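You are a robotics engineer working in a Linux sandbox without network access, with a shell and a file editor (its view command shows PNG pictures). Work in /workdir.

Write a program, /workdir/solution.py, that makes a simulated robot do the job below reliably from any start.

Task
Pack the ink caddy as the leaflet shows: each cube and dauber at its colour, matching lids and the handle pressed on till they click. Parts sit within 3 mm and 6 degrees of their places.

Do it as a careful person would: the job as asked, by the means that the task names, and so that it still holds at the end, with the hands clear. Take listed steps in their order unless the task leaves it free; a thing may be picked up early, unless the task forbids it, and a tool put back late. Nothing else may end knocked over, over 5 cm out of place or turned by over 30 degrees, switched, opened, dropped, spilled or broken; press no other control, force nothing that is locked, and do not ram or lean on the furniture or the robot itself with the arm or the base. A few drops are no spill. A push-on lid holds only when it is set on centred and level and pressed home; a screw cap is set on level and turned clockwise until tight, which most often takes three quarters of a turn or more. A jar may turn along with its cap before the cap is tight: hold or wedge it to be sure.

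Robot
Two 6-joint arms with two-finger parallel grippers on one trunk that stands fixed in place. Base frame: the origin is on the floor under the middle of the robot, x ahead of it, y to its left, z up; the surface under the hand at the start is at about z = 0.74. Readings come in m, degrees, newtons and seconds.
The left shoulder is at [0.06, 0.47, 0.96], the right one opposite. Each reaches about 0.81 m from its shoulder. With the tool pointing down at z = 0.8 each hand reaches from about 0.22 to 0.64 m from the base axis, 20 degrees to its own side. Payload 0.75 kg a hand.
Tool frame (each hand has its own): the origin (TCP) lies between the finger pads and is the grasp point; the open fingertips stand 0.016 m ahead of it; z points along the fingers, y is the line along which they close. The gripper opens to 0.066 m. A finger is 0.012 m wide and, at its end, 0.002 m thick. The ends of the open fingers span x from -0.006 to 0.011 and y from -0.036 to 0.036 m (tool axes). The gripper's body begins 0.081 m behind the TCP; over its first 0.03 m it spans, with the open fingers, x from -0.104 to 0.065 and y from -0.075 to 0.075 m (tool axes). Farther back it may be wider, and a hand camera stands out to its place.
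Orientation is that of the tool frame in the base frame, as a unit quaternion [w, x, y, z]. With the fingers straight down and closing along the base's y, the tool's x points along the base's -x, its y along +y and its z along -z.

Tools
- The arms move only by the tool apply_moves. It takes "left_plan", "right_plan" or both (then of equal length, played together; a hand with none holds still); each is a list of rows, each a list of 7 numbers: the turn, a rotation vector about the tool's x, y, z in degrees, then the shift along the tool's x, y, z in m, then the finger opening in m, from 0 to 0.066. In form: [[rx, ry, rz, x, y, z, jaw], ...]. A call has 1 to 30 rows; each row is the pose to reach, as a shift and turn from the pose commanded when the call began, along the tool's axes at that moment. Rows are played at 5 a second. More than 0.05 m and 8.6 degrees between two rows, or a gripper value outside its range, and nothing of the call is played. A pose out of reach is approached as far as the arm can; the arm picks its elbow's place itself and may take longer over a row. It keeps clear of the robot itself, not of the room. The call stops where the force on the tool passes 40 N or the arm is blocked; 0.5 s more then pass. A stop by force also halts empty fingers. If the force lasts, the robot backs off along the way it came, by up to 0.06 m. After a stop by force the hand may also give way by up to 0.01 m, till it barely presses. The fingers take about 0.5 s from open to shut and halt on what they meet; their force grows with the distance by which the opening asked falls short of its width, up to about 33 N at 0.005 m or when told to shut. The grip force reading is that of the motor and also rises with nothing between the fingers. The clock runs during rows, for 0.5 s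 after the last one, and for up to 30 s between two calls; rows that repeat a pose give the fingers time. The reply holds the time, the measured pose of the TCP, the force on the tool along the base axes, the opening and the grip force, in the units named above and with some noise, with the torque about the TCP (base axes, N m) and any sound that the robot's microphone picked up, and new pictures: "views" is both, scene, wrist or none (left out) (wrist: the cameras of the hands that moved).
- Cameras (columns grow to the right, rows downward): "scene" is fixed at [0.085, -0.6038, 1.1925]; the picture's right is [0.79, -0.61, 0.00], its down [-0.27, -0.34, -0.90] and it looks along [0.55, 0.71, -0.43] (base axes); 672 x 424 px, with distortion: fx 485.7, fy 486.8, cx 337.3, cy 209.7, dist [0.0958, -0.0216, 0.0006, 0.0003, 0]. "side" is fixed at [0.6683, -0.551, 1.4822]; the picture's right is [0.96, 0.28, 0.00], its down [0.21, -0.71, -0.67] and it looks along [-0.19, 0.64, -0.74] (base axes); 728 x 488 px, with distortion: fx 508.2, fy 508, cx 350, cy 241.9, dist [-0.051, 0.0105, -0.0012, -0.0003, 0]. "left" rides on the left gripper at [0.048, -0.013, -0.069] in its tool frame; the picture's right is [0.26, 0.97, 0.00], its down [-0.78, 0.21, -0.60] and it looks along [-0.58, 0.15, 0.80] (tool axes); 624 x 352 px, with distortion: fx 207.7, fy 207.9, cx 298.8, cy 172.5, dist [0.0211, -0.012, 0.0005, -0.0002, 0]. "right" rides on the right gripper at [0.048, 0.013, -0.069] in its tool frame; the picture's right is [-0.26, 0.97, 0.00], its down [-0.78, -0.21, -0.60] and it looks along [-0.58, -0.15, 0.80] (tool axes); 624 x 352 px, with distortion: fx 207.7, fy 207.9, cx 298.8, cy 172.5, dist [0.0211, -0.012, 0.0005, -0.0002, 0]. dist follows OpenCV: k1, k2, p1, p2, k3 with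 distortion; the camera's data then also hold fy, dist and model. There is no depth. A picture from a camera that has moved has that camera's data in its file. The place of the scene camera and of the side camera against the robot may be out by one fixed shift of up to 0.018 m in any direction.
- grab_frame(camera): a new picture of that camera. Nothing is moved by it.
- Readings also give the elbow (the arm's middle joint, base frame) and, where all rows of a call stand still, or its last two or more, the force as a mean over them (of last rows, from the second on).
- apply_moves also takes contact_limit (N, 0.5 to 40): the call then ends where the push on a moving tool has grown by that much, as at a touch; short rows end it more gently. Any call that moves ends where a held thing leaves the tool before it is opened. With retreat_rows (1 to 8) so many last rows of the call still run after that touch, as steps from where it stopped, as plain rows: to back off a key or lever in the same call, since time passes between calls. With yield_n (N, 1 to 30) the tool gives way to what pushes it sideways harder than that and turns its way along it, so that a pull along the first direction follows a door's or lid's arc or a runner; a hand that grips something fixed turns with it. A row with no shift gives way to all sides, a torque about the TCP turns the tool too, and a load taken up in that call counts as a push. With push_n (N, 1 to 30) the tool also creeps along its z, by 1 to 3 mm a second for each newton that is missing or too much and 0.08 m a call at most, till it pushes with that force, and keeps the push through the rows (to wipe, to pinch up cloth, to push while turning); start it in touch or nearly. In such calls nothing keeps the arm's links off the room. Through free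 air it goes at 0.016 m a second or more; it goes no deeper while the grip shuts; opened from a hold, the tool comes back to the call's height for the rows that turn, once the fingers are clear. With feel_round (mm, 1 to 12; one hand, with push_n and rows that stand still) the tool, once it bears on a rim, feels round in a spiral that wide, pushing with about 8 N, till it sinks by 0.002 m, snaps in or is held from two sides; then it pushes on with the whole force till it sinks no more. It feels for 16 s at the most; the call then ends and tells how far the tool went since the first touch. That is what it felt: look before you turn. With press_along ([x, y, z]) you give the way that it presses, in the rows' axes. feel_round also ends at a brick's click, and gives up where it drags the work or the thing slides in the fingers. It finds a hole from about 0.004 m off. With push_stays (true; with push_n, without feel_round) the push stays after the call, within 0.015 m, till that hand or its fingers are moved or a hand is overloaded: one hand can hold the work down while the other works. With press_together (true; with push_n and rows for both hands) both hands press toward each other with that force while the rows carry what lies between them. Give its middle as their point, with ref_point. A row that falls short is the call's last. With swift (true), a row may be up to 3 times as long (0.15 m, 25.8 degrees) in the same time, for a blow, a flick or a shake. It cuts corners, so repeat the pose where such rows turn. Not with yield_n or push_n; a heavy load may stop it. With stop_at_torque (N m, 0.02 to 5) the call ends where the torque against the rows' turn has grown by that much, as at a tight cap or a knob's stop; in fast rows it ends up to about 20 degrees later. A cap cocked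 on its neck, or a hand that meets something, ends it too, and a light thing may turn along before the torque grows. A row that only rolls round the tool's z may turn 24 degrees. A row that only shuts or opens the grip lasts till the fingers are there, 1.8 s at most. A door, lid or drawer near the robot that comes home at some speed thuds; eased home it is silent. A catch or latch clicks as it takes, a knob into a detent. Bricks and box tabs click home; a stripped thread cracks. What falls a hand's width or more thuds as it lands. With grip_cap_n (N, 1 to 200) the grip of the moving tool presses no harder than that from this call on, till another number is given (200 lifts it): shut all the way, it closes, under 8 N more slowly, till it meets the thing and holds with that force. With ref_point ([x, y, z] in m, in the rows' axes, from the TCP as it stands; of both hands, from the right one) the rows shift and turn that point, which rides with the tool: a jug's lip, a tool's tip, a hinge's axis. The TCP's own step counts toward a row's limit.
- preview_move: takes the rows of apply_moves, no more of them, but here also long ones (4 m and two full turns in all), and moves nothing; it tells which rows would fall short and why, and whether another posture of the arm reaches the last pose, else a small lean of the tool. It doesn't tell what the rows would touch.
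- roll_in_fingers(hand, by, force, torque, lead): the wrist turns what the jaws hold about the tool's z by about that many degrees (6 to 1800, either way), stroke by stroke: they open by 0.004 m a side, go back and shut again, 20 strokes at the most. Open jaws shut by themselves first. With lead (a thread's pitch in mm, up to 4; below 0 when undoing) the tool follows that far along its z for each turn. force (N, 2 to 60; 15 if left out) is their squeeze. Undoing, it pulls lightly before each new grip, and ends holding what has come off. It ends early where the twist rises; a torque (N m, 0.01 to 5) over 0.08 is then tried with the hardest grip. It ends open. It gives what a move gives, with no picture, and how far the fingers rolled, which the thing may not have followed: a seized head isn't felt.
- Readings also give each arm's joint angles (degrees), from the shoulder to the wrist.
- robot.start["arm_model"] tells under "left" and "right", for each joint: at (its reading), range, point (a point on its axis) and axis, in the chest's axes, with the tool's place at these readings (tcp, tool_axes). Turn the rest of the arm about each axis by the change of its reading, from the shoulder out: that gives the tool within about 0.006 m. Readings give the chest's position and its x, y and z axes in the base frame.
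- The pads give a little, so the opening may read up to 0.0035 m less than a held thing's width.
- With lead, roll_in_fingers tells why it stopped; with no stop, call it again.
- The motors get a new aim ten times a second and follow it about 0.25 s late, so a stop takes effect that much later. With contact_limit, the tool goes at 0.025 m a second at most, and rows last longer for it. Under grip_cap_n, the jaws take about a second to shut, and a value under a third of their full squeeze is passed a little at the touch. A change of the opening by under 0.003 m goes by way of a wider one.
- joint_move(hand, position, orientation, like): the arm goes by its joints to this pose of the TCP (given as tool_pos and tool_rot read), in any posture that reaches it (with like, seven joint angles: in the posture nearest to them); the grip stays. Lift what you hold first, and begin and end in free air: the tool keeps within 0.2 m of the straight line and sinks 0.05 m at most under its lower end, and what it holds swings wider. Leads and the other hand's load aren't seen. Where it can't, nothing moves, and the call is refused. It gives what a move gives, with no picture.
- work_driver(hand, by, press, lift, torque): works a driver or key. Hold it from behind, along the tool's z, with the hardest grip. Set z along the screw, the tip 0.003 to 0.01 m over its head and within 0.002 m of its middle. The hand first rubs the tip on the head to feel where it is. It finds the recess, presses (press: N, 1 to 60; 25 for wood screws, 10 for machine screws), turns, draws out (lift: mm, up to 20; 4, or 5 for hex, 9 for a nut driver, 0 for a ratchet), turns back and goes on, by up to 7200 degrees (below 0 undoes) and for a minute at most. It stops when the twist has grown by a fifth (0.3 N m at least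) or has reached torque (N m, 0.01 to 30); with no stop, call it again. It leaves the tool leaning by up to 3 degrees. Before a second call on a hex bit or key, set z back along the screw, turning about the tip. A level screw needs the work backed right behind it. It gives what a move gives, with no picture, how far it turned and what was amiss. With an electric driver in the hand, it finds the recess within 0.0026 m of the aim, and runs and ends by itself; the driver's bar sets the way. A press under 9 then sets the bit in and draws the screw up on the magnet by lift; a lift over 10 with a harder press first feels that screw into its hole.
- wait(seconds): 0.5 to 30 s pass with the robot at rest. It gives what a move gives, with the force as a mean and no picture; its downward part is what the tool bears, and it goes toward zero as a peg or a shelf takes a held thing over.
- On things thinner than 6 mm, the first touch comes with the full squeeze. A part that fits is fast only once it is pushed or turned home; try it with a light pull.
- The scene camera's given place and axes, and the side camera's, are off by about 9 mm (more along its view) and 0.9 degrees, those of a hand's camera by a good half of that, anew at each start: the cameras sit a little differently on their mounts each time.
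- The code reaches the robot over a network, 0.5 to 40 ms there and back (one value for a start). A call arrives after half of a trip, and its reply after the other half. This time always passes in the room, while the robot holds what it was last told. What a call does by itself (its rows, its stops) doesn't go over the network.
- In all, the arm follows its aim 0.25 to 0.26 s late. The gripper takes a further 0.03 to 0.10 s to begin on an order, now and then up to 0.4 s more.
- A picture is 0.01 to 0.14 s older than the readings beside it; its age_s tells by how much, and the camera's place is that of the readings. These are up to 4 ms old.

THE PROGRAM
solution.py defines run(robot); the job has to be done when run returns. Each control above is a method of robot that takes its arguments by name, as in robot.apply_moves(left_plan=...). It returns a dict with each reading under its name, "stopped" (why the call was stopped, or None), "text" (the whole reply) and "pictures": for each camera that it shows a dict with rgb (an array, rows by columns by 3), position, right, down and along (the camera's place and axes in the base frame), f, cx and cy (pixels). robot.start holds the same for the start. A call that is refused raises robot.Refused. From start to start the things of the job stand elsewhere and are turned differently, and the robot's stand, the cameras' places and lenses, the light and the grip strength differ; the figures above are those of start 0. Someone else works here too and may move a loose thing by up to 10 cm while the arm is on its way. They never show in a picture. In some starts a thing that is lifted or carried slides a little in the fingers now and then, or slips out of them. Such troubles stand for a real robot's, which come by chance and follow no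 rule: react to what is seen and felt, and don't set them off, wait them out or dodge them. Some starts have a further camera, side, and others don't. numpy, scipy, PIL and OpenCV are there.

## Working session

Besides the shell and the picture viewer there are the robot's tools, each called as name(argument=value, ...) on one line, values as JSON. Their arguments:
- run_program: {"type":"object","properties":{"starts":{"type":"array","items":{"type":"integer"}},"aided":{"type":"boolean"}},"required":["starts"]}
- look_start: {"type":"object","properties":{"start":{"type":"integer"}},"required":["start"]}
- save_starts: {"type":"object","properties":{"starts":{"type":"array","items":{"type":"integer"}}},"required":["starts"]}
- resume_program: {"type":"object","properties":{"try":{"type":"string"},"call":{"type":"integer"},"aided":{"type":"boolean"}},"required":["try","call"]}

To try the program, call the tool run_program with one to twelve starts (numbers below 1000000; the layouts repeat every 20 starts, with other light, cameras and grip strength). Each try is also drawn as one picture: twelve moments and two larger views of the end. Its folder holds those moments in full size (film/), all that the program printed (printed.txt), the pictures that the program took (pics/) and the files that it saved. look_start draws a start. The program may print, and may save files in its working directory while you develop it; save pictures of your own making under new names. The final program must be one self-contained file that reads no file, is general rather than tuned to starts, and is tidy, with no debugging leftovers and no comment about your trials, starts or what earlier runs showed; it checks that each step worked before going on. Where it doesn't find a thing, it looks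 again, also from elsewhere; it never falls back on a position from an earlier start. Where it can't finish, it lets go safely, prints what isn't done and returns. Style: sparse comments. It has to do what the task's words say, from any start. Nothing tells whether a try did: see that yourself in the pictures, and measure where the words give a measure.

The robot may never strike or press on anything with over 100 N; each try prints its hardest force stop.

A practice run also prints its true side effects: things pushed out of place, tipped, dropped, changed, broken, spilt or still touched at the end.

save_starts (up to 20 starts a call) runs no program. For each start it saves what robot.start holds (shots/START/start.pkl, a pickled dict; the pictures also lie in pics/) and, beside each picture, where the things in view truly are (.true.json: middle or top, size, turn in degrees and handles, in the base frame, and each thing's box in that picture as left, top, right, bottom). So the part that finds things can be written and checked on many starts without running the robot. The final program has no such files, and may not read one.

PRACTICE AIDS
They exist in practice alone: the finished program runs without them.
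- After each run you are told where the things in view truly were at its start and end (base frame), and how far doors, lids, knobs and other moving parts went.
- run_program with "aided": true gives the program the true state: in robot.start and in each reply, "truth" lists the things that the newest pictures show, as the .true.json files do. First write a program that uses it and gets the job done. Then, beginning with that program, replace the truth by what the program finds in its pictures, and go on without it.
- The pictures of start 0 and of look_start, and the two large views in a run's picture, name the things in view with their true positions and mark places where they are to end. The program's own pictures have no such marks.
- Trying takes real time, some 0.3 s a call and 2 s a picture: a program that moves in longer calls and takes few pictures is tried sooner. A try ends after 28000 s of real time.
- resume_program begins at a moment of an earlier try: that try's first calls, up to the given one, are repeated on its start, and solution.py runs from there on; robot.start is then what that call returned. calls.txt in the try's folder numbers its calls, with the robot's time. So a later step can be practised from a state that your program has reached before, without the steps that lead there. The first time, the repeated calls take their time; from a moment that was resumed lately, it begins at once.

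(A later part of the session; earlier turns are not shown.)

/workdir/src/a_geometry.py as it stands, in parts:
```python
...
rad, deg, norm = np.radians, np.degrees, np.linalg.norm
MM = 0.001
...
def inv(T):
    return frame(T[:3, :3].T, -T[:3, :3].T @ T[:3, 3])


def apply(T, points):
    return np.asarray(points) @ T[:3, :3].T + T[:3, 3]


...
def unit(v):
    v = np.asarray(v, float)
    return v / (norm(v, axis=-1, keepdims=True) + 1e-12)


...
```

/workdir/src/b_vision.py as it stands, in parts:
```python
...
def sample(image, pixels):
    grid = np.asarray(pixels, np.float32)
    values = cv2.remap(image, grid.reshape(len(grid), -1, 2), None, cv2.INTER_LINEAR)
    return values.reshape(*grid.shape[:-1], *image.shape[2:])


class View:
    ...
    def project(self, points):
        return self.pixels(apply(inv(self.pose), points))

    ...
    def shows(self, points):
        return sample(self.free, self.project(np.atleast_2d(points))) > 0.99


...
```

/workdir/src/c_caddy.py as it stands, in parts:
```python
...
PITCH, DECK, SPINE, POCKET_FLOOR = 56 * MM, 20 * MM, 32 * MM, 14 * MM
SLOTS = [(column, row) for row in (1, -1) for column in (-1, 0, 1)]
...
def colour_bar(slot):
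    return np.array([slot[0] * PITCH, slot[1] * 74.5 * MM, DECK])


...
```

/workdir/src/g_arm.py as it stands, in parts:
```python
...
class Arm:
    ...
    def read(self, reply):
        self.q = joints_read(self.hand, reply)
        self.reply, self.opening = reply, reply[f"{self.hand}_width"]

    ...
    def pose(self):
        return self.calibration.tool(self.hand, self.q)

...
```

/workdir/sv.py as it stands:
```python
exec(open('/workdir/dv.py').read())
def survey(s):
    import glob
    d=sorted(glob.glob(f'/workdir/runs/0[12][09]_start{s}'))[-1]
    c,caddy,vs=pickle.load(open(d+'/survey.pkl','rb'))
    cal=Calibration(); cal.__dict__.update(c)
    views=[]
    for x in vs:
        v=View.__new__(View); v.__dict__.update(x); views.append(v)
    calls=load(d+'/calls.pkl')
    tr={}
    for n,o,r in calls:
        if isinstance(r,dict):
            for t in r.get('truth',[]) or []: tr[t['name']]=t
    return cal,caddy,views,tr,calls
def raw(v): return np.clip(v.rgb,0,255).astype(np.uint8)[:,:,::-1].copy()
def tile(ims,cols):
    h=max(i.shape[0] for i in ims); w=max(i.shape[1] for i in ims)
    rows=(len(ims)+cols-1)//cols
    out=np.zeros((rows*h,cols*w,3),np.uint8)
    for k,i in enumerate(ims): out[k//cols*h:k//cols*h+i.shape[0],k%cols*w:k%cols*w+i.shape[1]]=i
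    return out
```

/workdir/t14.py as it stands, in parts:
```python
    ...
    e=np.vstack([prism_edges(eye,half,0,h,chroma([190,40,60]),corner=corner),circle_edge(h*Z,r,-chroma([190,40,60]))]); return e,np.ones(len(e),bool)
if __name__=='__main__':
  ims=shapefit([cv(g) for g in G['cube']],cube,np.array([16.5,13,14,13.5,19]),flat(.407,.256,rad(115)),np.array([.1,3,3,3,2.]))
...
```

View /workdir/v/a.png

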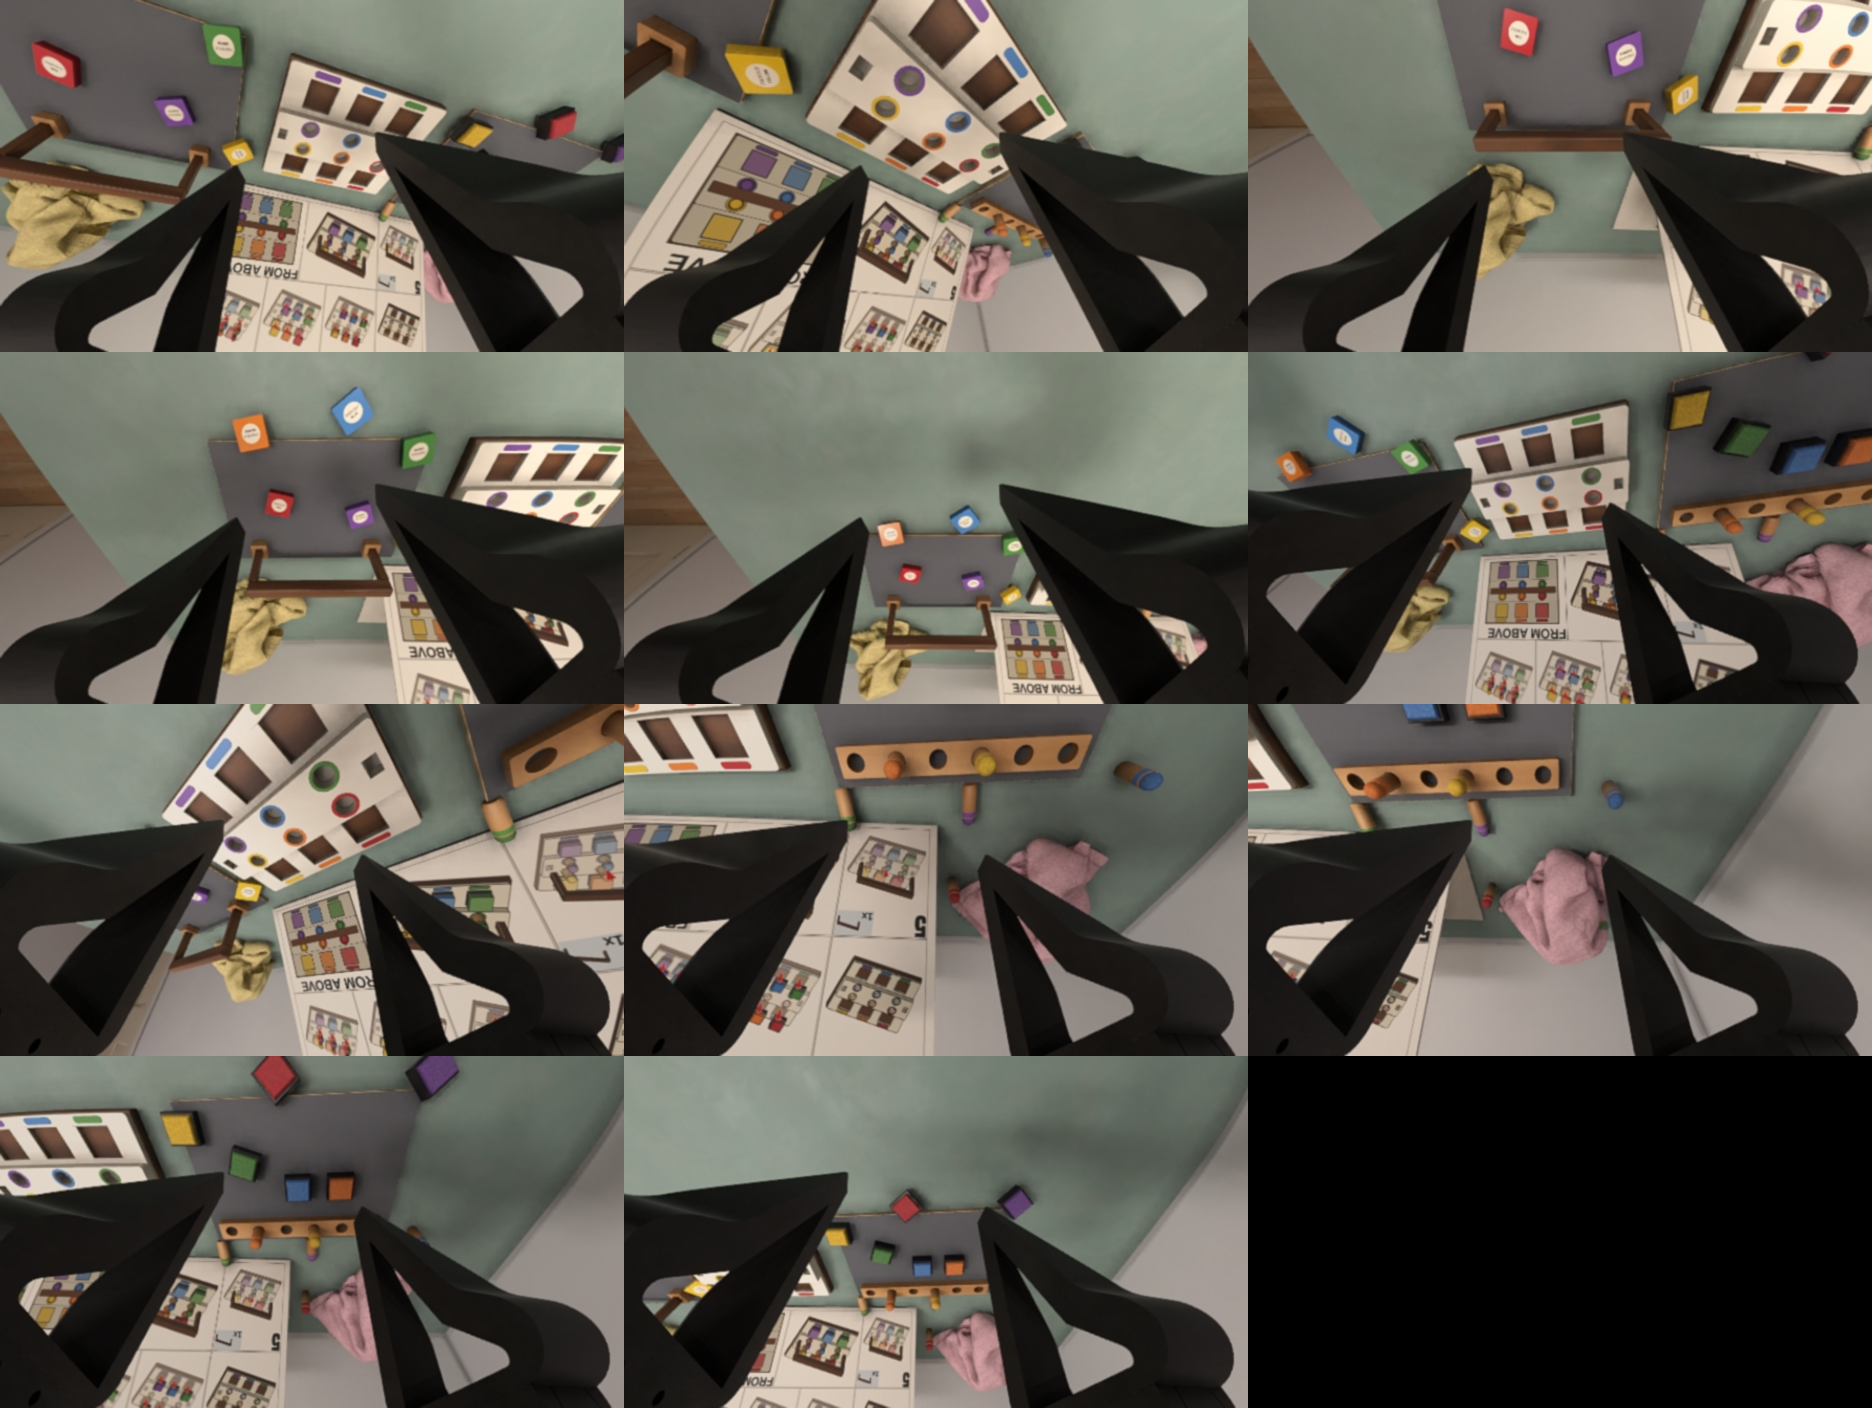

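run_program(starts=[30,31,32,33,34,35,36,37,38,39], aided=true)

```text
start 30: the program ran to its end; ended at 42 s after 27 calls; force stops 0; side effects: none; picture: runs/020_start30/film.png
truly, at the start (base frame, m): weighted ink caddy middle [0.485, 0.001, 0.756], turned 114.0 degrees; red ink cube middle [0.436, 0.289, 0.759], turned -15.0 degrees; red dauber middle [0.563, 0.399, 0.773], turned -155.0 degrees; orange ink cube middle [0.509, 0.376, 0.759], turned -141.0 degrees; orange dauber middle [0.654, 0.186, 0.764], turned 7.0 degrees; yellow ink cube middle [0.401, 0.2, 0.75], turned -17.0 degrees; yellow dauber middle [0.598, 0.3, 0.773], turned -90.0 degrees; green ink cube middle [0.516, 0.167, 0.759], turned 2.0 degrees; green dauber middle [0.598, 0.18, 0.773], turned -90.0 degrees; blue ink cube middle [0.545, 0.259, 0.759], turned -27.0 degrees; blue dauber middle [0.651, 0.397, 0.764], turned 130.0 degrees; purple ink cube middle [0.428, 0.417, 0.756], turned -158.0 degrees; purple dauber middle [0.651, 0.252, 0.748], turned 91.0 degrees; red lid middle [0.498, -0.462, 0.745], turned 69.0 degrees; orange lid middle [0.42, -0.374, 0.751], turned -45.0 degrees; yellow lid middle [0.534, -0.198, 0.754], turned -90.0 degrees
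truly, at the end (base frame, m): weighted ink caddy middle [0.485, 0.001, 0.756], turned 114.0 degrees; red ink cube middle [0.436, 0.289, 0.759], turned -15.0 degrees; red dauber middle [0.563, 0.399, 0.773], turned -155.0 degrees; orange ink cube middle [0.509, 0.376, 0.759], turned -141.0 degrees; orange dauber middle [0.654, 0.186, 0.764], turned 7.0 degrees; yellow ink cube middle [0.401, 0.2, 0.75], turned -17.0 degrees; yellow dauber middle [0.598, 0.3, 0.773], turned -90.0 degrees; green ink cube middle [0.516, 0.167, 0.759], turned 2.0 degrees; green dauber middle [0.598, 0.18, 0.773], turned -90.0 degrees; blue ink cube middle [0.545, 0.259, 0.759], turned -27.0 degrees; blue dauber middle [0.651, 0.397, 0.764], turned 130.0 degrees; purple ink cube middle [0.428, 0.417, 0.756], turned -158.0 degrees; purple dauber middle [0.651, 0.252, 0.748], turned 91.0 degrees; red lid middle [0.498, -0.462, 0.745], turned 69.0 degrees; orange lid middle [0.42, -0.374, 0.751], turned -45.0 degrees; yellow lid middle [0.534, -0.198, 0.754], turned -90.0 degrees
caddy 0.92 266
caddy 0.94 249
caddy 0.92 261
caddy 0.94 268

start 31: the program ran to its end; ended at 44 s after 27 calls; force stops 0; side effects: none; picture: runs/020_start31/film.png
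truly, at the start (base frame, m): weighted ink caddy middle [0.486, 0.059, 0.756], turned 16.0 degrees; red ink cube middle [0.47, 0.33, 0.759], turned -90.0 degrees; red dauber middle [0.653, 0.439, 0.748], turned 91.0 degrees; orange ink cube middle [0.545, 0.392, 0.759], turned 34.0 degrees; orange dauber middle [0.651, 0.292, 0.748], turned -89.0 degrees; yellow ink cube middle [0.413, 0.243, 0.75], turned -166.0 degrees; yellow dauber middle [0.708, 0.338, 0.764], turned -116.0 degrees; green ink cube middle [0.497, 0.208, 0.759], turned 103.0 degrees; green dauber middle [0.644, 0.194, 0.764], turned 135.0 degrees; blue ink cube middle [0.553, 0.313, 0.759], turned -163.0 degrees; blue dauber middle [0.644, 0.377, 0.764], turned 164.0 degrees; purple ink cube middle [0.427, 0.391, 0.756], turned -103.0 degrees; purple dauber middle [0.598, 0.31, 0.773], turned -90.0 degrees; red lid middle [0.529, -0.273, 0.754], turned -65.0 degrees; orange lid middle [0.388, -0.235, 0.745], turned 82.0 degrees; yellow lid middle [0.531, -0.083, 0.752], turned 77.0 degrees
truly, at the end (base frame, m): weighted ink caddy middle [0.486, 0.059, 0.756], turned 16.0 degrees; red ink cube middle [0.47, 0.33, 0.759], turned -90.0 degrees; red dauber middle [0.653, 0.439, 0.748], turned 91.0 degrees; orange ink cube middle [0.545, 0.392, 0.759], turned 34.0 degrees; orange dauber middle [0.651, 0.292, 0.748], turned -89.0 degrees; yellow ink cube middle [0.413, 0.243, 0.75], turned -166.0 degrees; yellow dauber middle [0.708, 0.338, 0.764], turned -116.0 degrees; green ink cube middle [0.497, 0.208, 0.759], turned 103.0 degrees; green dauber middle [0.644, 0.194, 0.764], turned 135.0 degrees; blue ink cube middle [0.553, 0.313, 0.759], turned -163.0 degrees; blue dauber middle [0.644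, 0.377, 0.764], turned 164.0 degrees; purple ink cube middle [0.427, 0.391, 0.756], turned -103.0 degrees; purple dauber middle [0.598, 0.31, 0.773], turned -90.0 degrees; red lid middle [0.529, -0.273, 0.754], turned -65.0 degrees; orange lid middle [0.388, -0.235, 0.745], turned 82.0 degrees; yellow lid middle [0.531, -0.083, 0.752], turned 77.0 degrees
caddy 0.92 237
caddy 0.92 257
caddy 0.93 266
caddy 0.94 238

start 32: the program ran to its end; ended at 43 s after 27 calls; force stops 0; side effects: none; picture: runs/020_start32/film.png
truly, at the start (base frame, m): weighted ink caddy middle [0.507, 0.059, 0.756], turned -106.0 degrees; red ink cube middle [0.416, 0.411, 0.754], turned 11.0 degrees; red dauber middle [0.63, 0.534, 0.764], turned -67.0 degrees; orange ink cube middle [0.534, 0.402, 0.759], turned -90.0 degrees; orange dauber middle [0.635, 0.285, 0.764], turned 164.0 degrees; yellow ink cube middle [0.326, 0.207, 0.75], turned 28.0 degrees; yellow dauber middle [0.598, 0.35, 0.773], turned -90.0 degrees; green ink cube middle [0.534, 0.258, 0.759], turned -90.0 degrees; green dauber middle [0.598, 0.23, 0.773], turned -90.0 degrees; blue ink cube middle [0.551, 0.321, 0.759], turned 90.0 degrees; blue dauber middle [0.697, 0.375, 0.764], turned 55.0 degrees; purple ink cube middle [0.396, 0.512, 0.75], turned -87.0 degrees; purple dauber middle [0.644, 0.38, 0.764], turned -34.0 degrees; red lid middle [0.498, -0.359, 0.751], turned -180.0 degrees; orange lid middle [0.304, -0.331, 0.745], turned 128.0 degrees; yellow lid middle [0.515, -0.154, 0.754], turned -88.0 degrees
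truly, at the end (base frame, m): weighted ink caddy middle [0.507, 0.059, 0.756], turned -106.0 degrees; red ink cube middle [0.416, 0.411, 0.754], turned 11.0 degrees; red dauber middle [0.63, 0.534, 0.764], turned -67.0 degrees; orange ink cube middle [0.534, 0.402, 0.759], turned -90.0 degrees; orange dauber middle [0.635, 0.285, 0.764], turned 164.0 degrees; yellow ink cube middle [0.326, 0.207, 0.75], turned 28.0 degrees; yellow dauber middle [0.598, 0.35, 0.773], turned -90.0 degrees; green ink cube middle [0.534, 0.258, 0.759], turned -90.0 degrees; green dauber middle [0.598, 0.23, 0.773], turned -90.0 degrees; blue ink cube middle [0.551, 0.321, 0.759], turned 90.0 degrees; blue dauber middle [0.697, 0.375, 0.764], turned 55.0 degrees; purple ink cube middle [0.396, 0.512, 0.75], turned -87.0 degrees; purple dauber middle [0.644, 0.38, 0.764], turned -34.0 degrees; red lid middle [0.498, -0.359, 0.751], turned -180.0 degrees; orange lid middle [0.304, -0.331, 0.745], turned 128.0 degrees; yellow lid middle [0.515, -0.154, 0.754], turned -88.0 degrees
caddy 0.84 230
caddy 0.94 254
caddy 0.81 246
caddy 0.82 221

start 33: the program ran to its end; ended at 43 s after 27 calls; force stops 0; side effects: none; picture: runs/020_start33/film.png
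truly, at the start (base frame, m): weighted ink caddy middle [0.494, 0.052, 0.756], turned -93.0 degrees; red ink cube middle [0.451, 0.292, 0.759], turned 178.0 degrees; red dauber middle [0.701, 0.383, 0.764], turned 68.0 degrees; orange ink cube middle [0.534, 0.402, 0.759], turned -90.0 degrees; orange dauber middle [0.659, 0.118, 0.764], turned -139.0 degrees; yellow ink cube middle [0.41, 0.198, 0.75], turned -100.0 degrees; yellow dauber middle [0.722, 0.341, 0.764], turned 115.0 degrees; green ink cube middle [0.548, 0.19, 0.756], turned -167.0 degrees; green dauber middle [0.662, 0.272, 0.748], turned 88.0 degrees; blue ink cube middle [0.534, 0.33, 0.759], turned -90.0 degrees; blue dauber middle [0.659, 0.476, 0.764], turned -70.0 degrees; purple ink cube middle [0.426, 0.381, 0.756], turned -166.0 degrees; purple dauber middle [0.598, 0.31, 0.773], turned -90.0 degrees; red lid middle [0.523, -0.364, 0.751], turned -150.0 degrees; orange lid middle [0.328, -0.302, 0.745], turned -53.0 degrees; yellow lid middle [0.544, -0.105, 0.754], turned -30.0 degrees
truly, at the end (base frame, m): weighted ink caddy middle [0.494, 0.052, 0.756], turned -93.0 degrees; red ink cube middle [0.451, 0.292, 0.759], turned 178.0 degrees; red dauber middle [0.701, 0.383, 0.764], turned 68.0 degrees; orange ink cube middle [0.534, 0.402, 0.759], turned -90.0 degrees; orange dauber middle [0.659, 0.118, 0.764], turned -139.0 degrees; yellow ink cube middle [0.41, 0.198, 0.75], turned -100.0 degrees; yellow dauber middle [0.722, 0.341, 0.764], turned 115.0 degrees; green ink cube middle [0.548, 0.19, 0.756], turned -167.0 degrees; green dauber middle [0.662, 0.272, 0.748], turned 88.0 degrees; blue ink cube middle [0.534, 0.33, 0.759], turned -90.0 degrees; blue dauber middle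 [0.659, 0.476, 0.764], turned -70.0 degrees; purple ink cube middle [0.426, 0.381, 0.756], turned -166.0 degrees; purple dauber middle [0.598, 0.31, 0.773], turned -90.0 degrees; red lid middle [0.523, -0.364, 0.751], turned -150.0 degrees; orange lid middle [0.328, -0.302, 0.745], turned -53.0 degrees; yellow lid middle [0.544, -0.105, 0.754], turned -30.0 degrees
caddy 0.89 233
caddy 0.95 257
caddy 0.87 270
caddy 0.88 237

start 34: the program ran to its end; ended at 42 s after 27 calls; force stops 0; side effects: none; picture: runs/020_start34/film.png
truly, at the start (base frame, m): weighted ink caddy middle [0.505, 0.051, 0.756], turned -81.0 degrees; red ink cube middle [0.4, 0.278, 0.75], turned -37.0 degrees; red dauber middle [0.654, 0.448, 0.764], turned 153.0 degrees; orange ink cube middle [0.531, 0.444, 0.759], turned 178.0 degrees; orange dauber middle [0.617, 0.189, 0.764], turned -123.0 degrees; yellow ink cube middle [0.466, 0.244, 0.759], turned 125.0 degrees; yellow dauber middle [0.598, 0.35, 0.773], turned -90.0 degrees; green ink cube middle [0.534, 0.258, 0.759], turned -90.0 degrees; green dauber middle [0.55, 0.202, 0.773], turned 147.0 degrees; blue ink cube middle [0.534, 0.33, 0.759], turned -90.0 degrees; blue dauber middle [0.593, 0.485, 0.748], turned 1.0 degrees; purple ink cube middle [0.422, 0.419, 0.756], turned -44.0 degrees; purple dauber middle [0.657, 0.311, 0.764], turned -138.0 degrees; red lid middle [0.482, -0.328, 0.754], turned -9.0 degrees; orange lid middle [0.442, -0.275, 0.754], turned 97.0 degrees; yellow lid middle [0.508, -0.101, 0.754], turned -173.0 degrees
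truly, at the end (base frame, m): weighted ink caddy middle [0.505, 0.051, 0.756], turned -81.0 degrees; red ink cube middle [0.4, 0.278, 0.75], turned -37.0 degrees; red dauber middle [0.654, 0.448, 0.764], turned 153.0 degrees; orange ink cube middle [0.531, 0.444, 0.759], turned 178.0 degrees; orange dauber middle [0.617, 0.189, 0.764], turned -123.0 degrees; yellow ink cube middle [0.466, 0.244, 0.759], turned 125.0 degrees; yellow dauber middle [0.598, 0.35, 0.773], turned -90.0 degrees; green ink cube middle [0.534, 0.258, 0.759], turned -90.0 degrees; green dauber middle [0.55, 0.202, 0.773], turned 147.0 degrees; blue ink cube middle [0.534, 0.33, 0.759], turned -90.0 degrees; blue dauber middle [0.593, 0.485, 0.748], turned 1.0 degrees; purple ink cube middle [0.422, 0.419, 0.756], turned -44.0 degrees; purple dauber middle [0.657, 0.311, 0.764], turned -138.0 degrees; red lid middle [0.482, -0.328, 0.754], turned -9.0 degrees; orange lid middle [0.442, -0.275, 0.754], turned 97.0 degrees; yellow lid middle [0.508, -0.101, 0.754], turned -173.0 degrees
caddy 0.81 216
caddy 0.93 260
caddy 0.87 273
caddy 0.91 255

start 35: the program ran to its end; ended at 41 s after 27 calls; force stops 0; side effects: none; picture: runs/020_start35/film.png
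truly, at the start (base frame, m): weighted ink caddy middle [0.518, 0.014, 0.756], turned -95.0 degrees; red ink cube middle [0.449, 0.278, 0.759], turned -77.0 degrees; red dauber middle [0.502, 0.48, 0.764], turned -48.0 degrees; orange ink cube middle [0.406, 0.445, 0.75], turned 153.0 degrees; orange dauber middle [0.598, 0.22, 0.773], turned -90.0 degrees; yellow ink cube middle [0.47, 0.208, 0.759], turned -90.0 degrees; yellow dauber middle [0.656, 0.372, 0.764], turned 134.0 degrees; green ink cube middle [0.534, 0.208, 0.759], turned -90.0 degrees; green dauber middle [0.65, 0.242, 0.764], turned 176.0 degrees; blue ink cube middle [0.506, 0.295, 0.759], turned -111.0 degrees; blue dauber middle [0.721, 0.309, 0.764], turned -36.0 degrees; purple ink cube middle [0.455, 0.356, 0.759], turned -94.0 degrees; purple dauber middle [0.56, 0.257, 0.773], turned -153.0 degrees; red lid middle [0.584, -0.352, 0.754], turned 2.0 degrees; orange lid middle [0.473, -0.347, 0.754], turned 84.0 degrees; yellow lid middle [0.513, -0.182, 0.754], turned 132.0 degrees
truly, at the end (base frame, m): weighted ink caddy middle [0.518, 0.014, 0.756], turned -95.0 degrees; red ink cube middle [0.449, 0.278, 0.759], turned -77.0 degrees; orange ink cube middle [0.406, 0.445, 0.75], turned 153.0 degrees; orange dauber middle [0.598, 0.22, 0.773], turned -90.0 degrees; yellow ink cube middle [0.47, 0.208, 0.759], turned -90.0 degrees; yellow dauber middle [0.656, 0.372, 0.764], turned 134.0 degrees; green ink cube middle [0.534, 0.208, 0.759], turned -90.0 degrees; green dauber middle [0.65, 0.242, 0.764], turned 176.0 degrees; blue ink cube middle [0.506, 0.295, 0.759], turned -111.0 degrees; blue dauber middle [0.721, 0.309, 0.764], turned -36.0 degrees; purple ink cube middle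 [0.455, 0.356, 0.759], turned -94.0 degrees; purple dauber middle [0.56, 0.257, 0.773], turned -153.0 degrees; red lid middle [0.584, -0.352, 0.754], turned 2.0 degrees; orange lid middle [0.473, -0.347, 0.754], turned 84.0 degrees; yellow lid middle [0.513, -0.182, 0.754], turned 132.0 degrees; green lid middle [0.375, -0.125, 0.745], turned -172.0 degrees
caddy 0.74 214
caddy 0.85 231
caddy 0.69 202
caddy 0.74 197

start 36: the program ran to its end; ended at 42 s after 27 calls; force stops 0; side effects: none; picture: runs/020_start36/film.png
truly, at the start (base frame, m): weighted ink caddy middle [0.512, 0.047, 0.756], turned -92.0 degrees; red ink cube middle [0.41, 0.306, 0.75], turned 60.0 degrees; red dauber middle [0.553, 0.449, 0.773], turned -57.0 degrees; orange ink cube middle [0.537, 0.383, 0.759], turned -17.0 degrees; orange dauber middle [0.652, 0.228, 0.764], turned -57.0 degrees; yellow ink cube middle [0.445, 0.236, 0.759], turned -56.0 degrees; yellow dauber middle [0.657, 0.331, 0.764], turned 173.0 degrees; green ink cube middle [0.536, 0.239, 0.759], turned 129.0 degrees; green dauber middle [0.598, 0.23, 0.773], turned -90.0 degrees; blue ink cube middle [0.534, 0.33, 0.759], turned -90.0 degrees; blue dauber middle [0.652, 0.436, 0.764], turned -156.0 degrees; purple ink cube middle [0.345, 0.26, 0.75], turned 136.0 degrees; purple dauber middle [0.654, 0.291, 0.764], turned -98.0 degrees; red lid middle [0.548, -0.335, 0.754], turned -134.0 degrees; orange lid middle [0.473, -0.349, 0.754], turned -83.0 degrees; yellow lid middle [0.516, -0.162, 0.754], turned -133.0 degrees
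truly, at the end (base frame, m): weighted ink caddy middle [0.512, 0.047, 0.756], turned -92.0 degrees; red ink cube middle [0.41, 0.306, 0.75], turned 60.0 degrees; red dauber middle [0.553, 0.449, 0.773], turned -57.0 degrees; orange ink cube middle [0.537, 0.383, 0.759], turned -17.0 degrees; orange dauber middle [0.652, 0.228, 0.764], turned -57.0 degrees; yellow ink cube middle [0.445, 0.236, 0.759], turned -56.0 degrees; yellow dauber middle [0.657, 0.331, 0.764], turned 173.0 degrees; green ink cube middle [0.536, 0.239, 0.759], turned 129.0 degrees; green dauber middle [0.598, 0.23, 0.773], turned -90.0 degrees; blue ink cube middle [0.534, 0.33, 0.759], turned -90.0 degrees; blue dauber middle [0.652, 0.436, 0.764], turned -156.0 degrees; purple ink cube middle [0.345, 0.26, 0.75], turned 136.0 degrees; purple dauber middle [0.654, 0.291, 0.764], turned -98.0 degrees; red lid middle [0.548, -0.335, 0.754], turned -134.0 degrees; orange lid middle [0.473, -0.349, 0.754], turned -83.0 degrees; yellow lid middle [0.516, -0.162, 0.754], turned -133.0 degrees
caddy 0.79 196
caddy 0.91 247
caddy 0.8 242
caddy 0.84 226

start 37: the program ran to its end; ended at 44 s after 27 calls; force stops 0; side effects: none; picture: runs/020_start37/film.png
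truly, at the start (base frame, m): weighted ink caddy middle [0.518, 0.055, 0.756], turned -90.0 degrees; red ink cube middle [0.412, 0.296, 0.75], turned 168.0 degrees; red dauber middle [0.65, 0.393, 0.764], turned -87.0 degrees; orange ink cube middle [0.547, 0.407, 0.759], turned -16.0 degrees; orange dauber middle [0.598, 0.27, 0.773], turned -90.0 degrees; yellow ink cube middle [0.47, 0.258, 0.759], turned -90.0 degrees; yellow dauber middle [0.598, 0.35, 0.773], turned -90.0 degrees; green ink cube middle [0.541, 0.212, 0.759], turned -58.0 degrees; green dauber middle [0.608, 0.175, 0.748], turned -169.0 degrees; blue ink cube middle [0.534, 0.33, 0.759], turned -90.0 degrees; blue dauber middle [0.61, 0.484, 0.764], turned 116.0 degrees; purple ink cube middle [0.466, 0.45, 0.759], turned -38.0 degrees; purple dauber middle [0.656, 0.327, 0.764], turned 170.0 degrees; red lid middle [0.553, -0.277, 0.754], turned 102.0 degrees; orange lid middle [0.466, -0.33, 0.754], turned 67.0 degrees; yellow lid middle [0.504, -0.078, 0.751], turned -75.0 degrees
truly, at the end (base frame, m): weighted ink caddy middle [0.518, 0.055, 0.756], turned -90.0 degrees; red ink cube middle [0.412, 0.296, 0.75], turned 168.0 degrees; red dauber middle [0.65, 0.393, 0.764], turned -87.0 degrees; orange ink cube middle [0.547, 0.407, 0.759], turned -16.0 degrees; orange dauber middle [0.598, 0.27, 0.773], turned -90.0 degrees; yellow ink cube middle [0.47, 0.258, 0.759], turned -90.0 degrees; yellow dauber middle [0.598, 0.35, 0.773], turned -90.0 degrees; green ink cube middle [0.541, 0.212, 0.759], turned -58.0 degrees; green dauber middle [0.608, 0.175, 0.748], turned -169.0 degrees; blue ink cube middle [0.534, 0.33, 0.759], turned -90.0 degrees; blue dauber middle [0.61, 0.484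, 0.764], turned 116.0 degrees; purple ink cube middle [0.466, 0.45, 0.759], turned -38.0 degrees; purple dauber middle [0.656, 0.327, 0.764], turned 170.0 degrees; red lid middle [0.553, -0.277, 0.754], turned 102.0 degrees; orange lid middle [0.466, -0.33, 0.754], turned 67.0 degrees; yellow lid middle [0.504, -0.078, 0.751], turned -75.0 degrees
caddy 0.86 229
caddy 0.95 254
caddy 0.75 224
caddy 0.79 218

start 38: the program ran to its end; ended at 42 s after 27 calls; force stops 0; side effects: none; picture: runs/020_start38/film.png
truly, at the start (base frame, m): weighted ink caddy middle [0.497, 0.048, 0.756], turned -85.0 degrees; red ink cube middle [0.478, 0.291, 0.759], turned -137.0 degrees; red dauber middle [0.659, 0.431, 0.764], turned -156.0 degrees; orange ink cube middle [0.513, 0.411, 0.759], turned -161.0 degrees; orange dauber middle [0.598, 0.27, 0.773], turned -90.0 degrees; yellow ink cube middle [0.326, 0.227, 0.75], turned -23.0 degrees; yellow dauber middle [0.575, 0.318, 0.773], turned -118.0 degrees; green ink cube middle [0.534, 0.258, 0.759], turned -90.0 degrees; green dauber middle [0.649, 0.194, 0.764], turned 40.0 degrees; blue ink cube middle [0.534, 0.33, 0.759], turned -90.0 degrees; blue dauber middle [0.571, 0.527, 0.764], turned 94.0 degrees; purple ink cube middle [0.44, 0.44, 0.759], turned 90.0 degrees; purple dauber middle [0.652, 0.346, 0.764], turned 145.0 degrees; red lid middle [0.56, -0.311, 0.754], turned -138.0 degrees; orange lid middle [0.422, -0.314, 0.745], turned -70.0 degrees; yellow lid middle [0.541, -0.135, 0.754], turned -89.0 degrees
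truly, at the end (base frame, m): weighted ink caddy middle [0.497, 0.048, 0.756], turned -85.0 degrees; red ink cube middle [0.478, 0.291, 0.759], turned -137.0 degrees; red dauber middle [0.659, 0.431, 0.764], turned -156.0 degrees; orange ink cube middle [0.513, 0.411, 0.759], turned -161.0 degrees; orange dauber middle [0.598, 0.27, 0.773], turned -90.0 degrees; yellow ink cube middle [0.326, 0.227, 0.75], turned -23.0 degrees; yellow dauber middle [0.575, 0.318, 0.773], turned -118.0 degrees; green ink cube middle [0.534, 0.258, 0.759], turned -90.0 degrees; green dauber middle [0.649, 0.194, 0.764], turned 40.0 degrees; blue ink cube middle [0.534, 0.33, 0.759], turned -90.0 degrees; blue dauber middle [0.571, 0.527, 0.764], turned 94.0 degrees; purple ink cube middle [0.44, 0.44, 0.759], turned 90.0 degrees; purple dauber middle [0.652, 0.346, 0.764], turned 145.0 degrees; red lid middle [0.56, -0.311, 0.754], turned -138.0 degrees; orange lid middle [0.422, -0.314, 0.745], turned -70.0 degrees; yellow lid middle [0.541, -0.135, 0.754], turned -89.0 degrees
caddy 0.88 235
caddy 0.93 256
caddy 0.77 236
caddy 0.81 229

start 39: the program ran to its end; ended at 42 s after 27 calls; force stops 0; side effects: none; picture: runs/020_start39/film.png
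truly, at the start (base frame, m): weighted ink caddy middle [0.502, 0.064, 0.756], turned -95.0 degrees; red ink cube middle [0.459, 0.333, 0.759], turned -155.0 degrees; red dauber middle [0.573, 0.385, 0.773], turned 56.0 degrees; orange ink cube middle [0.524, 0.382, 0.759], turned 70.0 degrees; orange dauber middle [0.581, 0.177, 0.756], turned 35.0 degrees; yellow ink cube middle [0.358, 0.234, 0.75], turned 157.0 degrees; yellow dauber middle [0.598, 0.35, 0.773], turned -90.0 degrees; green ink cube middle [0.534, 0.258, 0.759], turned -90.0 degrees; green dauber middle [0.654, 0.238, 0.748], turned -86.0 degrees; blue ink cube middle [0.534, 0.33, 0.759], turned -90.0 degrees; blue dauber middle [0.767, 0.334, 0.764], turned 75.0 degrees; purple ink cube middle [0.463, 0.457, 0.759], turned -1.0 degrees; purple dauber middle [0.598, 0.31, 0.773], turned -90.0 degrees; red lid middle [0.521, -0.34, 0.754], turned -18.0 degrees; orange lid middle [0.468, -0.33, 0.754], turned 7.0 degrees; yellow lid middle [0.525, -0.172, 0.754], turned 171.0 degrees
truly, at the end (base frame, m): weighted ink caddy middle [0.502, 0.064, 0.756], turned -95.0 degrees; red ink cube middle [0.459, 0.333, 0.759], turned -155.0 degrees; red dauber middle [0.573, 0.385, 0.773], turned 56.0 degrees; orange ink cube middle [0.524, 0.382, 0.759], turned 70.0 degrees; orange dauber middle [0.581, 0.177, 0.756], turned 35.0 degrees; yellow ink cube middle [0.358, 0.234, 0.75], turned 157.0 degrees; yellow dauber middle [0.598, 0.35, 0.773], turned -90.0 degrees; green ink cube middle [0.534, 0.258, 0.759], turned -90.0 degrees; green dauber middle [0.654, 0.238, 0.748], turned -86.0 degrees; blue ink cube middle [0.534, 0.33, 0.759], turned -90.0 degrees; blue dauber middle [0.767, 0.334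, 0.764], turned 75.0 degrees; purple ink cube middle [0.463, 0.457, 0.759], turned -1.0 degrees; purple dauber middle [0.598, 0.31, 0.773], turned -90.0 degrees; red lid middle [0.521, -0.34, 0.754], turned -18.0 degrees; orange lid middle [0.468, -0.33, 0.754], turned 7.0 degrees; yellow lid middle [0.525, -0.172, 0.754], turned 171.0 degrees
caddy 0.76 171
caddy 0.84 235
caddy 0.86 257
caddy 0.86 230
```

```bash
cd /workdir
cat > u2.py <<'EOF'
exec(open('sv.py').read())
def mosaic(views,cell=.0015,h=.752):
    y,x=np.meshgrid(np.arange(.6,-.55,-cell),np.arange(.86,.22,-cell))
    P=np.stack([x,y,0*x+h],-1)
    best=np.zeros(x.shape); out=np.zeros(x.shape+(3,),np.float32)
    for v in views:
        px=v.project(P); d=v.pose[:3,3]-P
        w=(sample(v.free,px)>.99)*(unit(d)[...,2]**3/norm(d,axis=-1)**.3)*(apply(inv(v.pose),P)[...,2]>.03)
        c=sample(v.rgb,px); m=w>best; out[m]=c[m]; best[m]=w[m]
    return out.astype(np.uint8)[:,:,::-1].copy()
if __name__=='__main__':
    ims=[]
    for s in map(int,sys.argv[1:]):
        cal,caddy,views,tr,calls=survey(s)
        im=mosaic(views,.0018); cv2.putText(im,str(s),(5,25),0,.8,(255,255,255),2); ims.append(im)
    cv2.imwrite('v/a.png',tile(ims,3))
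EOF
python u2.py 20 21 22 23 24 25 26 27 28 29 30 31; cp v/a.png v/b.png; python u2.py 32 33 34 35 36 37 38 39
```

```text
(no output)
```

View /workdir/v/b.png

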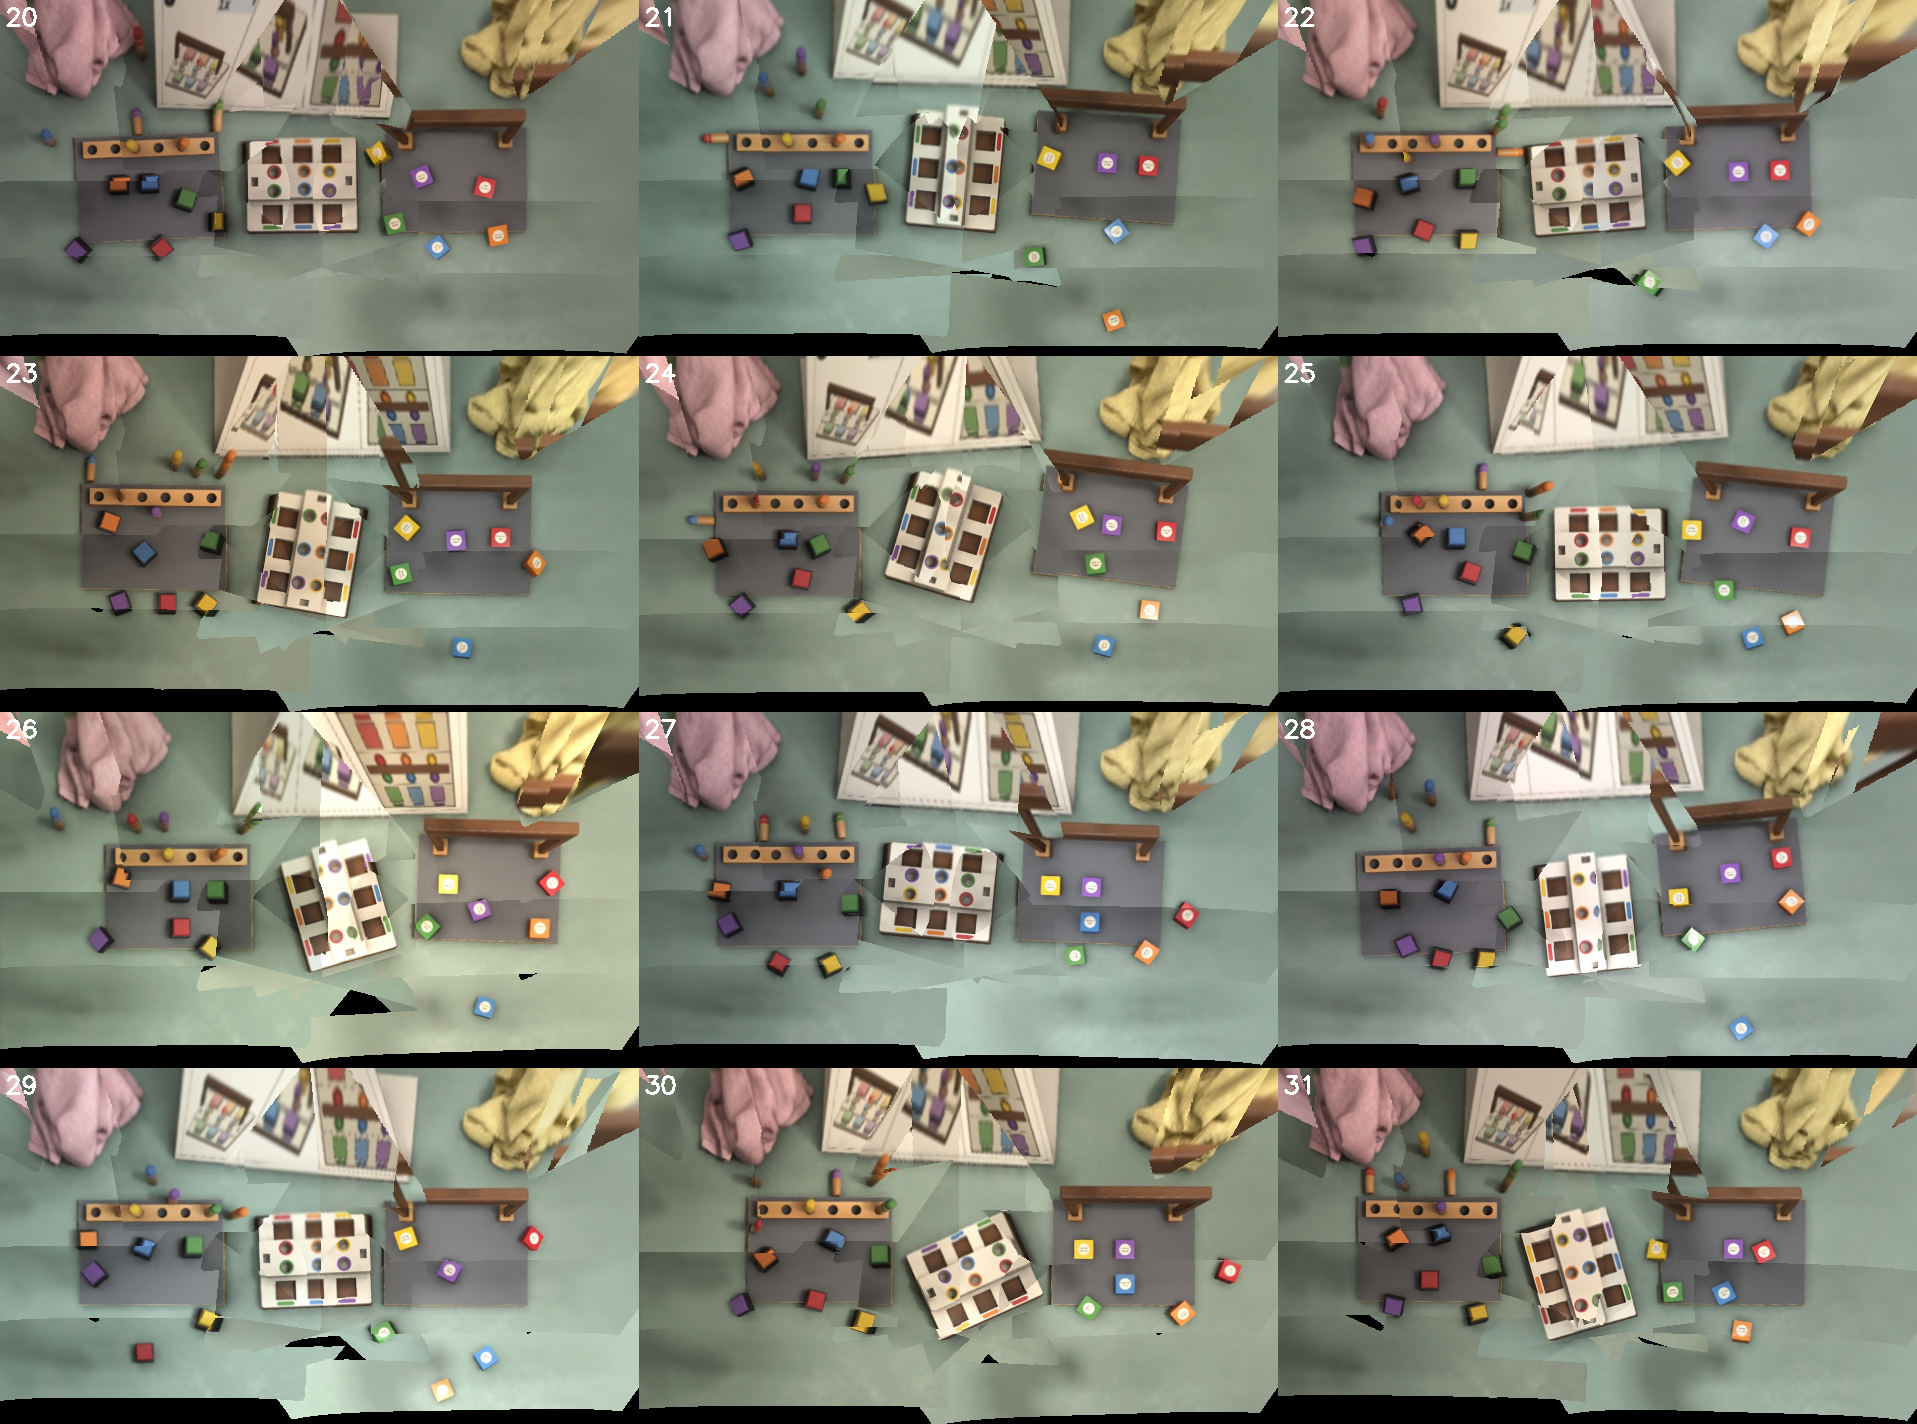

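```bash
cd /workdir && cat > u3.py <<'EOF'
exec(open('sv.py').read())
import colorsys
np.set_printoptions(precision=2)
def white_points():
    return np.array([[u*MM,s*v*MM,DECK] for u in(-88,-28,28,88) for v in (45,60,72) for s in (1,-1)]+[[u*MM,0,SPINE] for u in (-72,-28,28,72)])
for s in range(20,40):
    cal,caddy,views,tr,calls=survey(s)
    out=[]
    for v in (views[1],views[6]):
        P=apply(caddy,white_points()); ok=v.shows(P); w=np.median(sample(v.rgb,v.project(P))[ok],0)
        hs=[]
        for slot in SLOTS:
            p=apply(caddy,[colour_bar(slot)])
            if v.shows(p)[0]:
                c=sample(v.rgb,v.project(p))[0]/w; h,sa,va=colorsys.rgb_to_hsv(*c); hs.append((int(h*360),round(float(sa),2),round(float(va),2)))
        out.append(f'{w.round()} {sorted(hs)}')
    if s<26: print(s,*out,sep='\n   ')
    else: print(s,[o[:16] for o in out])
print([ (n,t['centre'],t['yaw'],t['tilt']) for n,t in tr.items() if 'dauber' in n]); print(tr['red dauber'])
EOF
python u3.py
```

```text
20
   [207. 188. 166.] [(24, 0.67, 0.81), (47, 0.7, 0.89), (116, 0.42, 0.69), (216, 0.59, 1.0), (359, 0.59, 0.75)]
   [224. 210. 193.] [(23, 0.66, 0.88), (46, 0.59, 0.95), (218, 0.46, 1.04), (267, 0.42, 0.88), (358, 0.66, 0.63)]
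21
   [201. 190. 166.] [(24, 0.72, 0.91), (111, 0.38, 0.67), (215, 0.56, 0.86), (356, 0.69, 0.8)]
   [233. 235. 215.] [(23, 0.5, 0.99), (49, 0.51, 1.02), (112, 0.42, 0.53), (215, 0.59, 0.77), (355, 0.44, 0.85)]
22
   [212. 202. 190.] [(23, 0.61, 0.87), (45, 0.62, 0.91), (111, 0.41, 0.69), (215, 0.54, 0.98), (355, 0.47, 0.86)]
   [230. 219. 198.] [(0, 0.6, 0.62), (23, 0.6, 0.89), (46, 0.5, 0.97), (216, 0.44, 1.08), (268, 0.41, 0.93)]
23
   [224. 215. 190.] [(24, 0.71, 0.92), (113, 0.37, 0.64), (215, 0.55, 0.86), (356, 0.67, 0.79)]
   [251. 227. 192.] [(26, 0.64, 0.98), (53, 0.56, 1.01), (110, 0.44, 0.5), (215, 0.59, 0.8), (357, 0.64, 0.8)]
24
   [227. 212. 184.] [(24, 0.71, 0.87), (111, 0.37, 0.65), (215, 0.53, 0.86), (356, 0.68, 0.8)]
   [239. 226. 200.] [(51, 0.49, 1.02), (110, 0.44, 0.53), (215, 0.58, 0.8), (268, 0.47, 0.57), (357, 0.59, 0.81)]
25
   [213. 204. 186.] [(23, 0.61, 0.92), (46, 0.65, 0.9), (115, 0.42, 0.68), (215, 0.57, 1.04), (357, 0.53, 0.8)]
   [254. 249. 232.] [(23, 0.66, 0.91), (46, 0.59, 0.98), (218, 0.43, 1.03), (269, 0.39, 0.89), (358, 0.65, 0.67)]
26 ['[254. 239. 209.]', '[193. 193. 171.]']
27 ['[212. 203. 187.]', '[229. 220. 205.]']
28 ['[240. 230. 218.]', '[251. 237. 227.]']
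29 ['[237. 225. 203.]', '[254. 255. 243.]']
30 ['[210. 193. 169.]', '[250. 234. 203.]']
31 ['[218. 209. 188.]', '[241. 220. 193.]']
32 ['[211. 192. 172.]', '[255. 254. 238.]']
33 ['[216. 217. 213.]', '[233. 235. 235.]']
34 ['[245. 227. 202.]', '[253. 246. 228.]']
35 ['[199. 189. 174.]', '[255. 254. 245.]']
36 ['[213. 204. 185.]', '[215. 208. 192.]']
37 ['[222. 204. 186.]', '[221. 225. 215.]']
38 ['[175. 169. 159.]', '[208. 199. 189.]']
39 ['[219. 206. 187.]', '[247. 242. 227.]']
[('red dauber', [0.573, 0.385, 0.773], 56.0, 0), ('orange dauber', [0.581, 0.177, 0.756], 35.0, 66), ('yellow dauber', [0.598, 0.35, 0.773], -90.0, 0), ('green dauber', [0.654, 0.238, 0.748], -86.0, 90), ('blue dauber', [0.767, 0.334, 0.764], 75.0, 0), ('purple dauber', [0.598, 0.31, 0.773], -90.0, 0)]
{'name': 'red dauber', 'centre': [0.573, 0.385, 0.773], 'size': [0.016, 0.016, 0.048], 'yaw': 56.0, 'tilt': 0, 'foot_top_z': [0.749, 0.797]}
```

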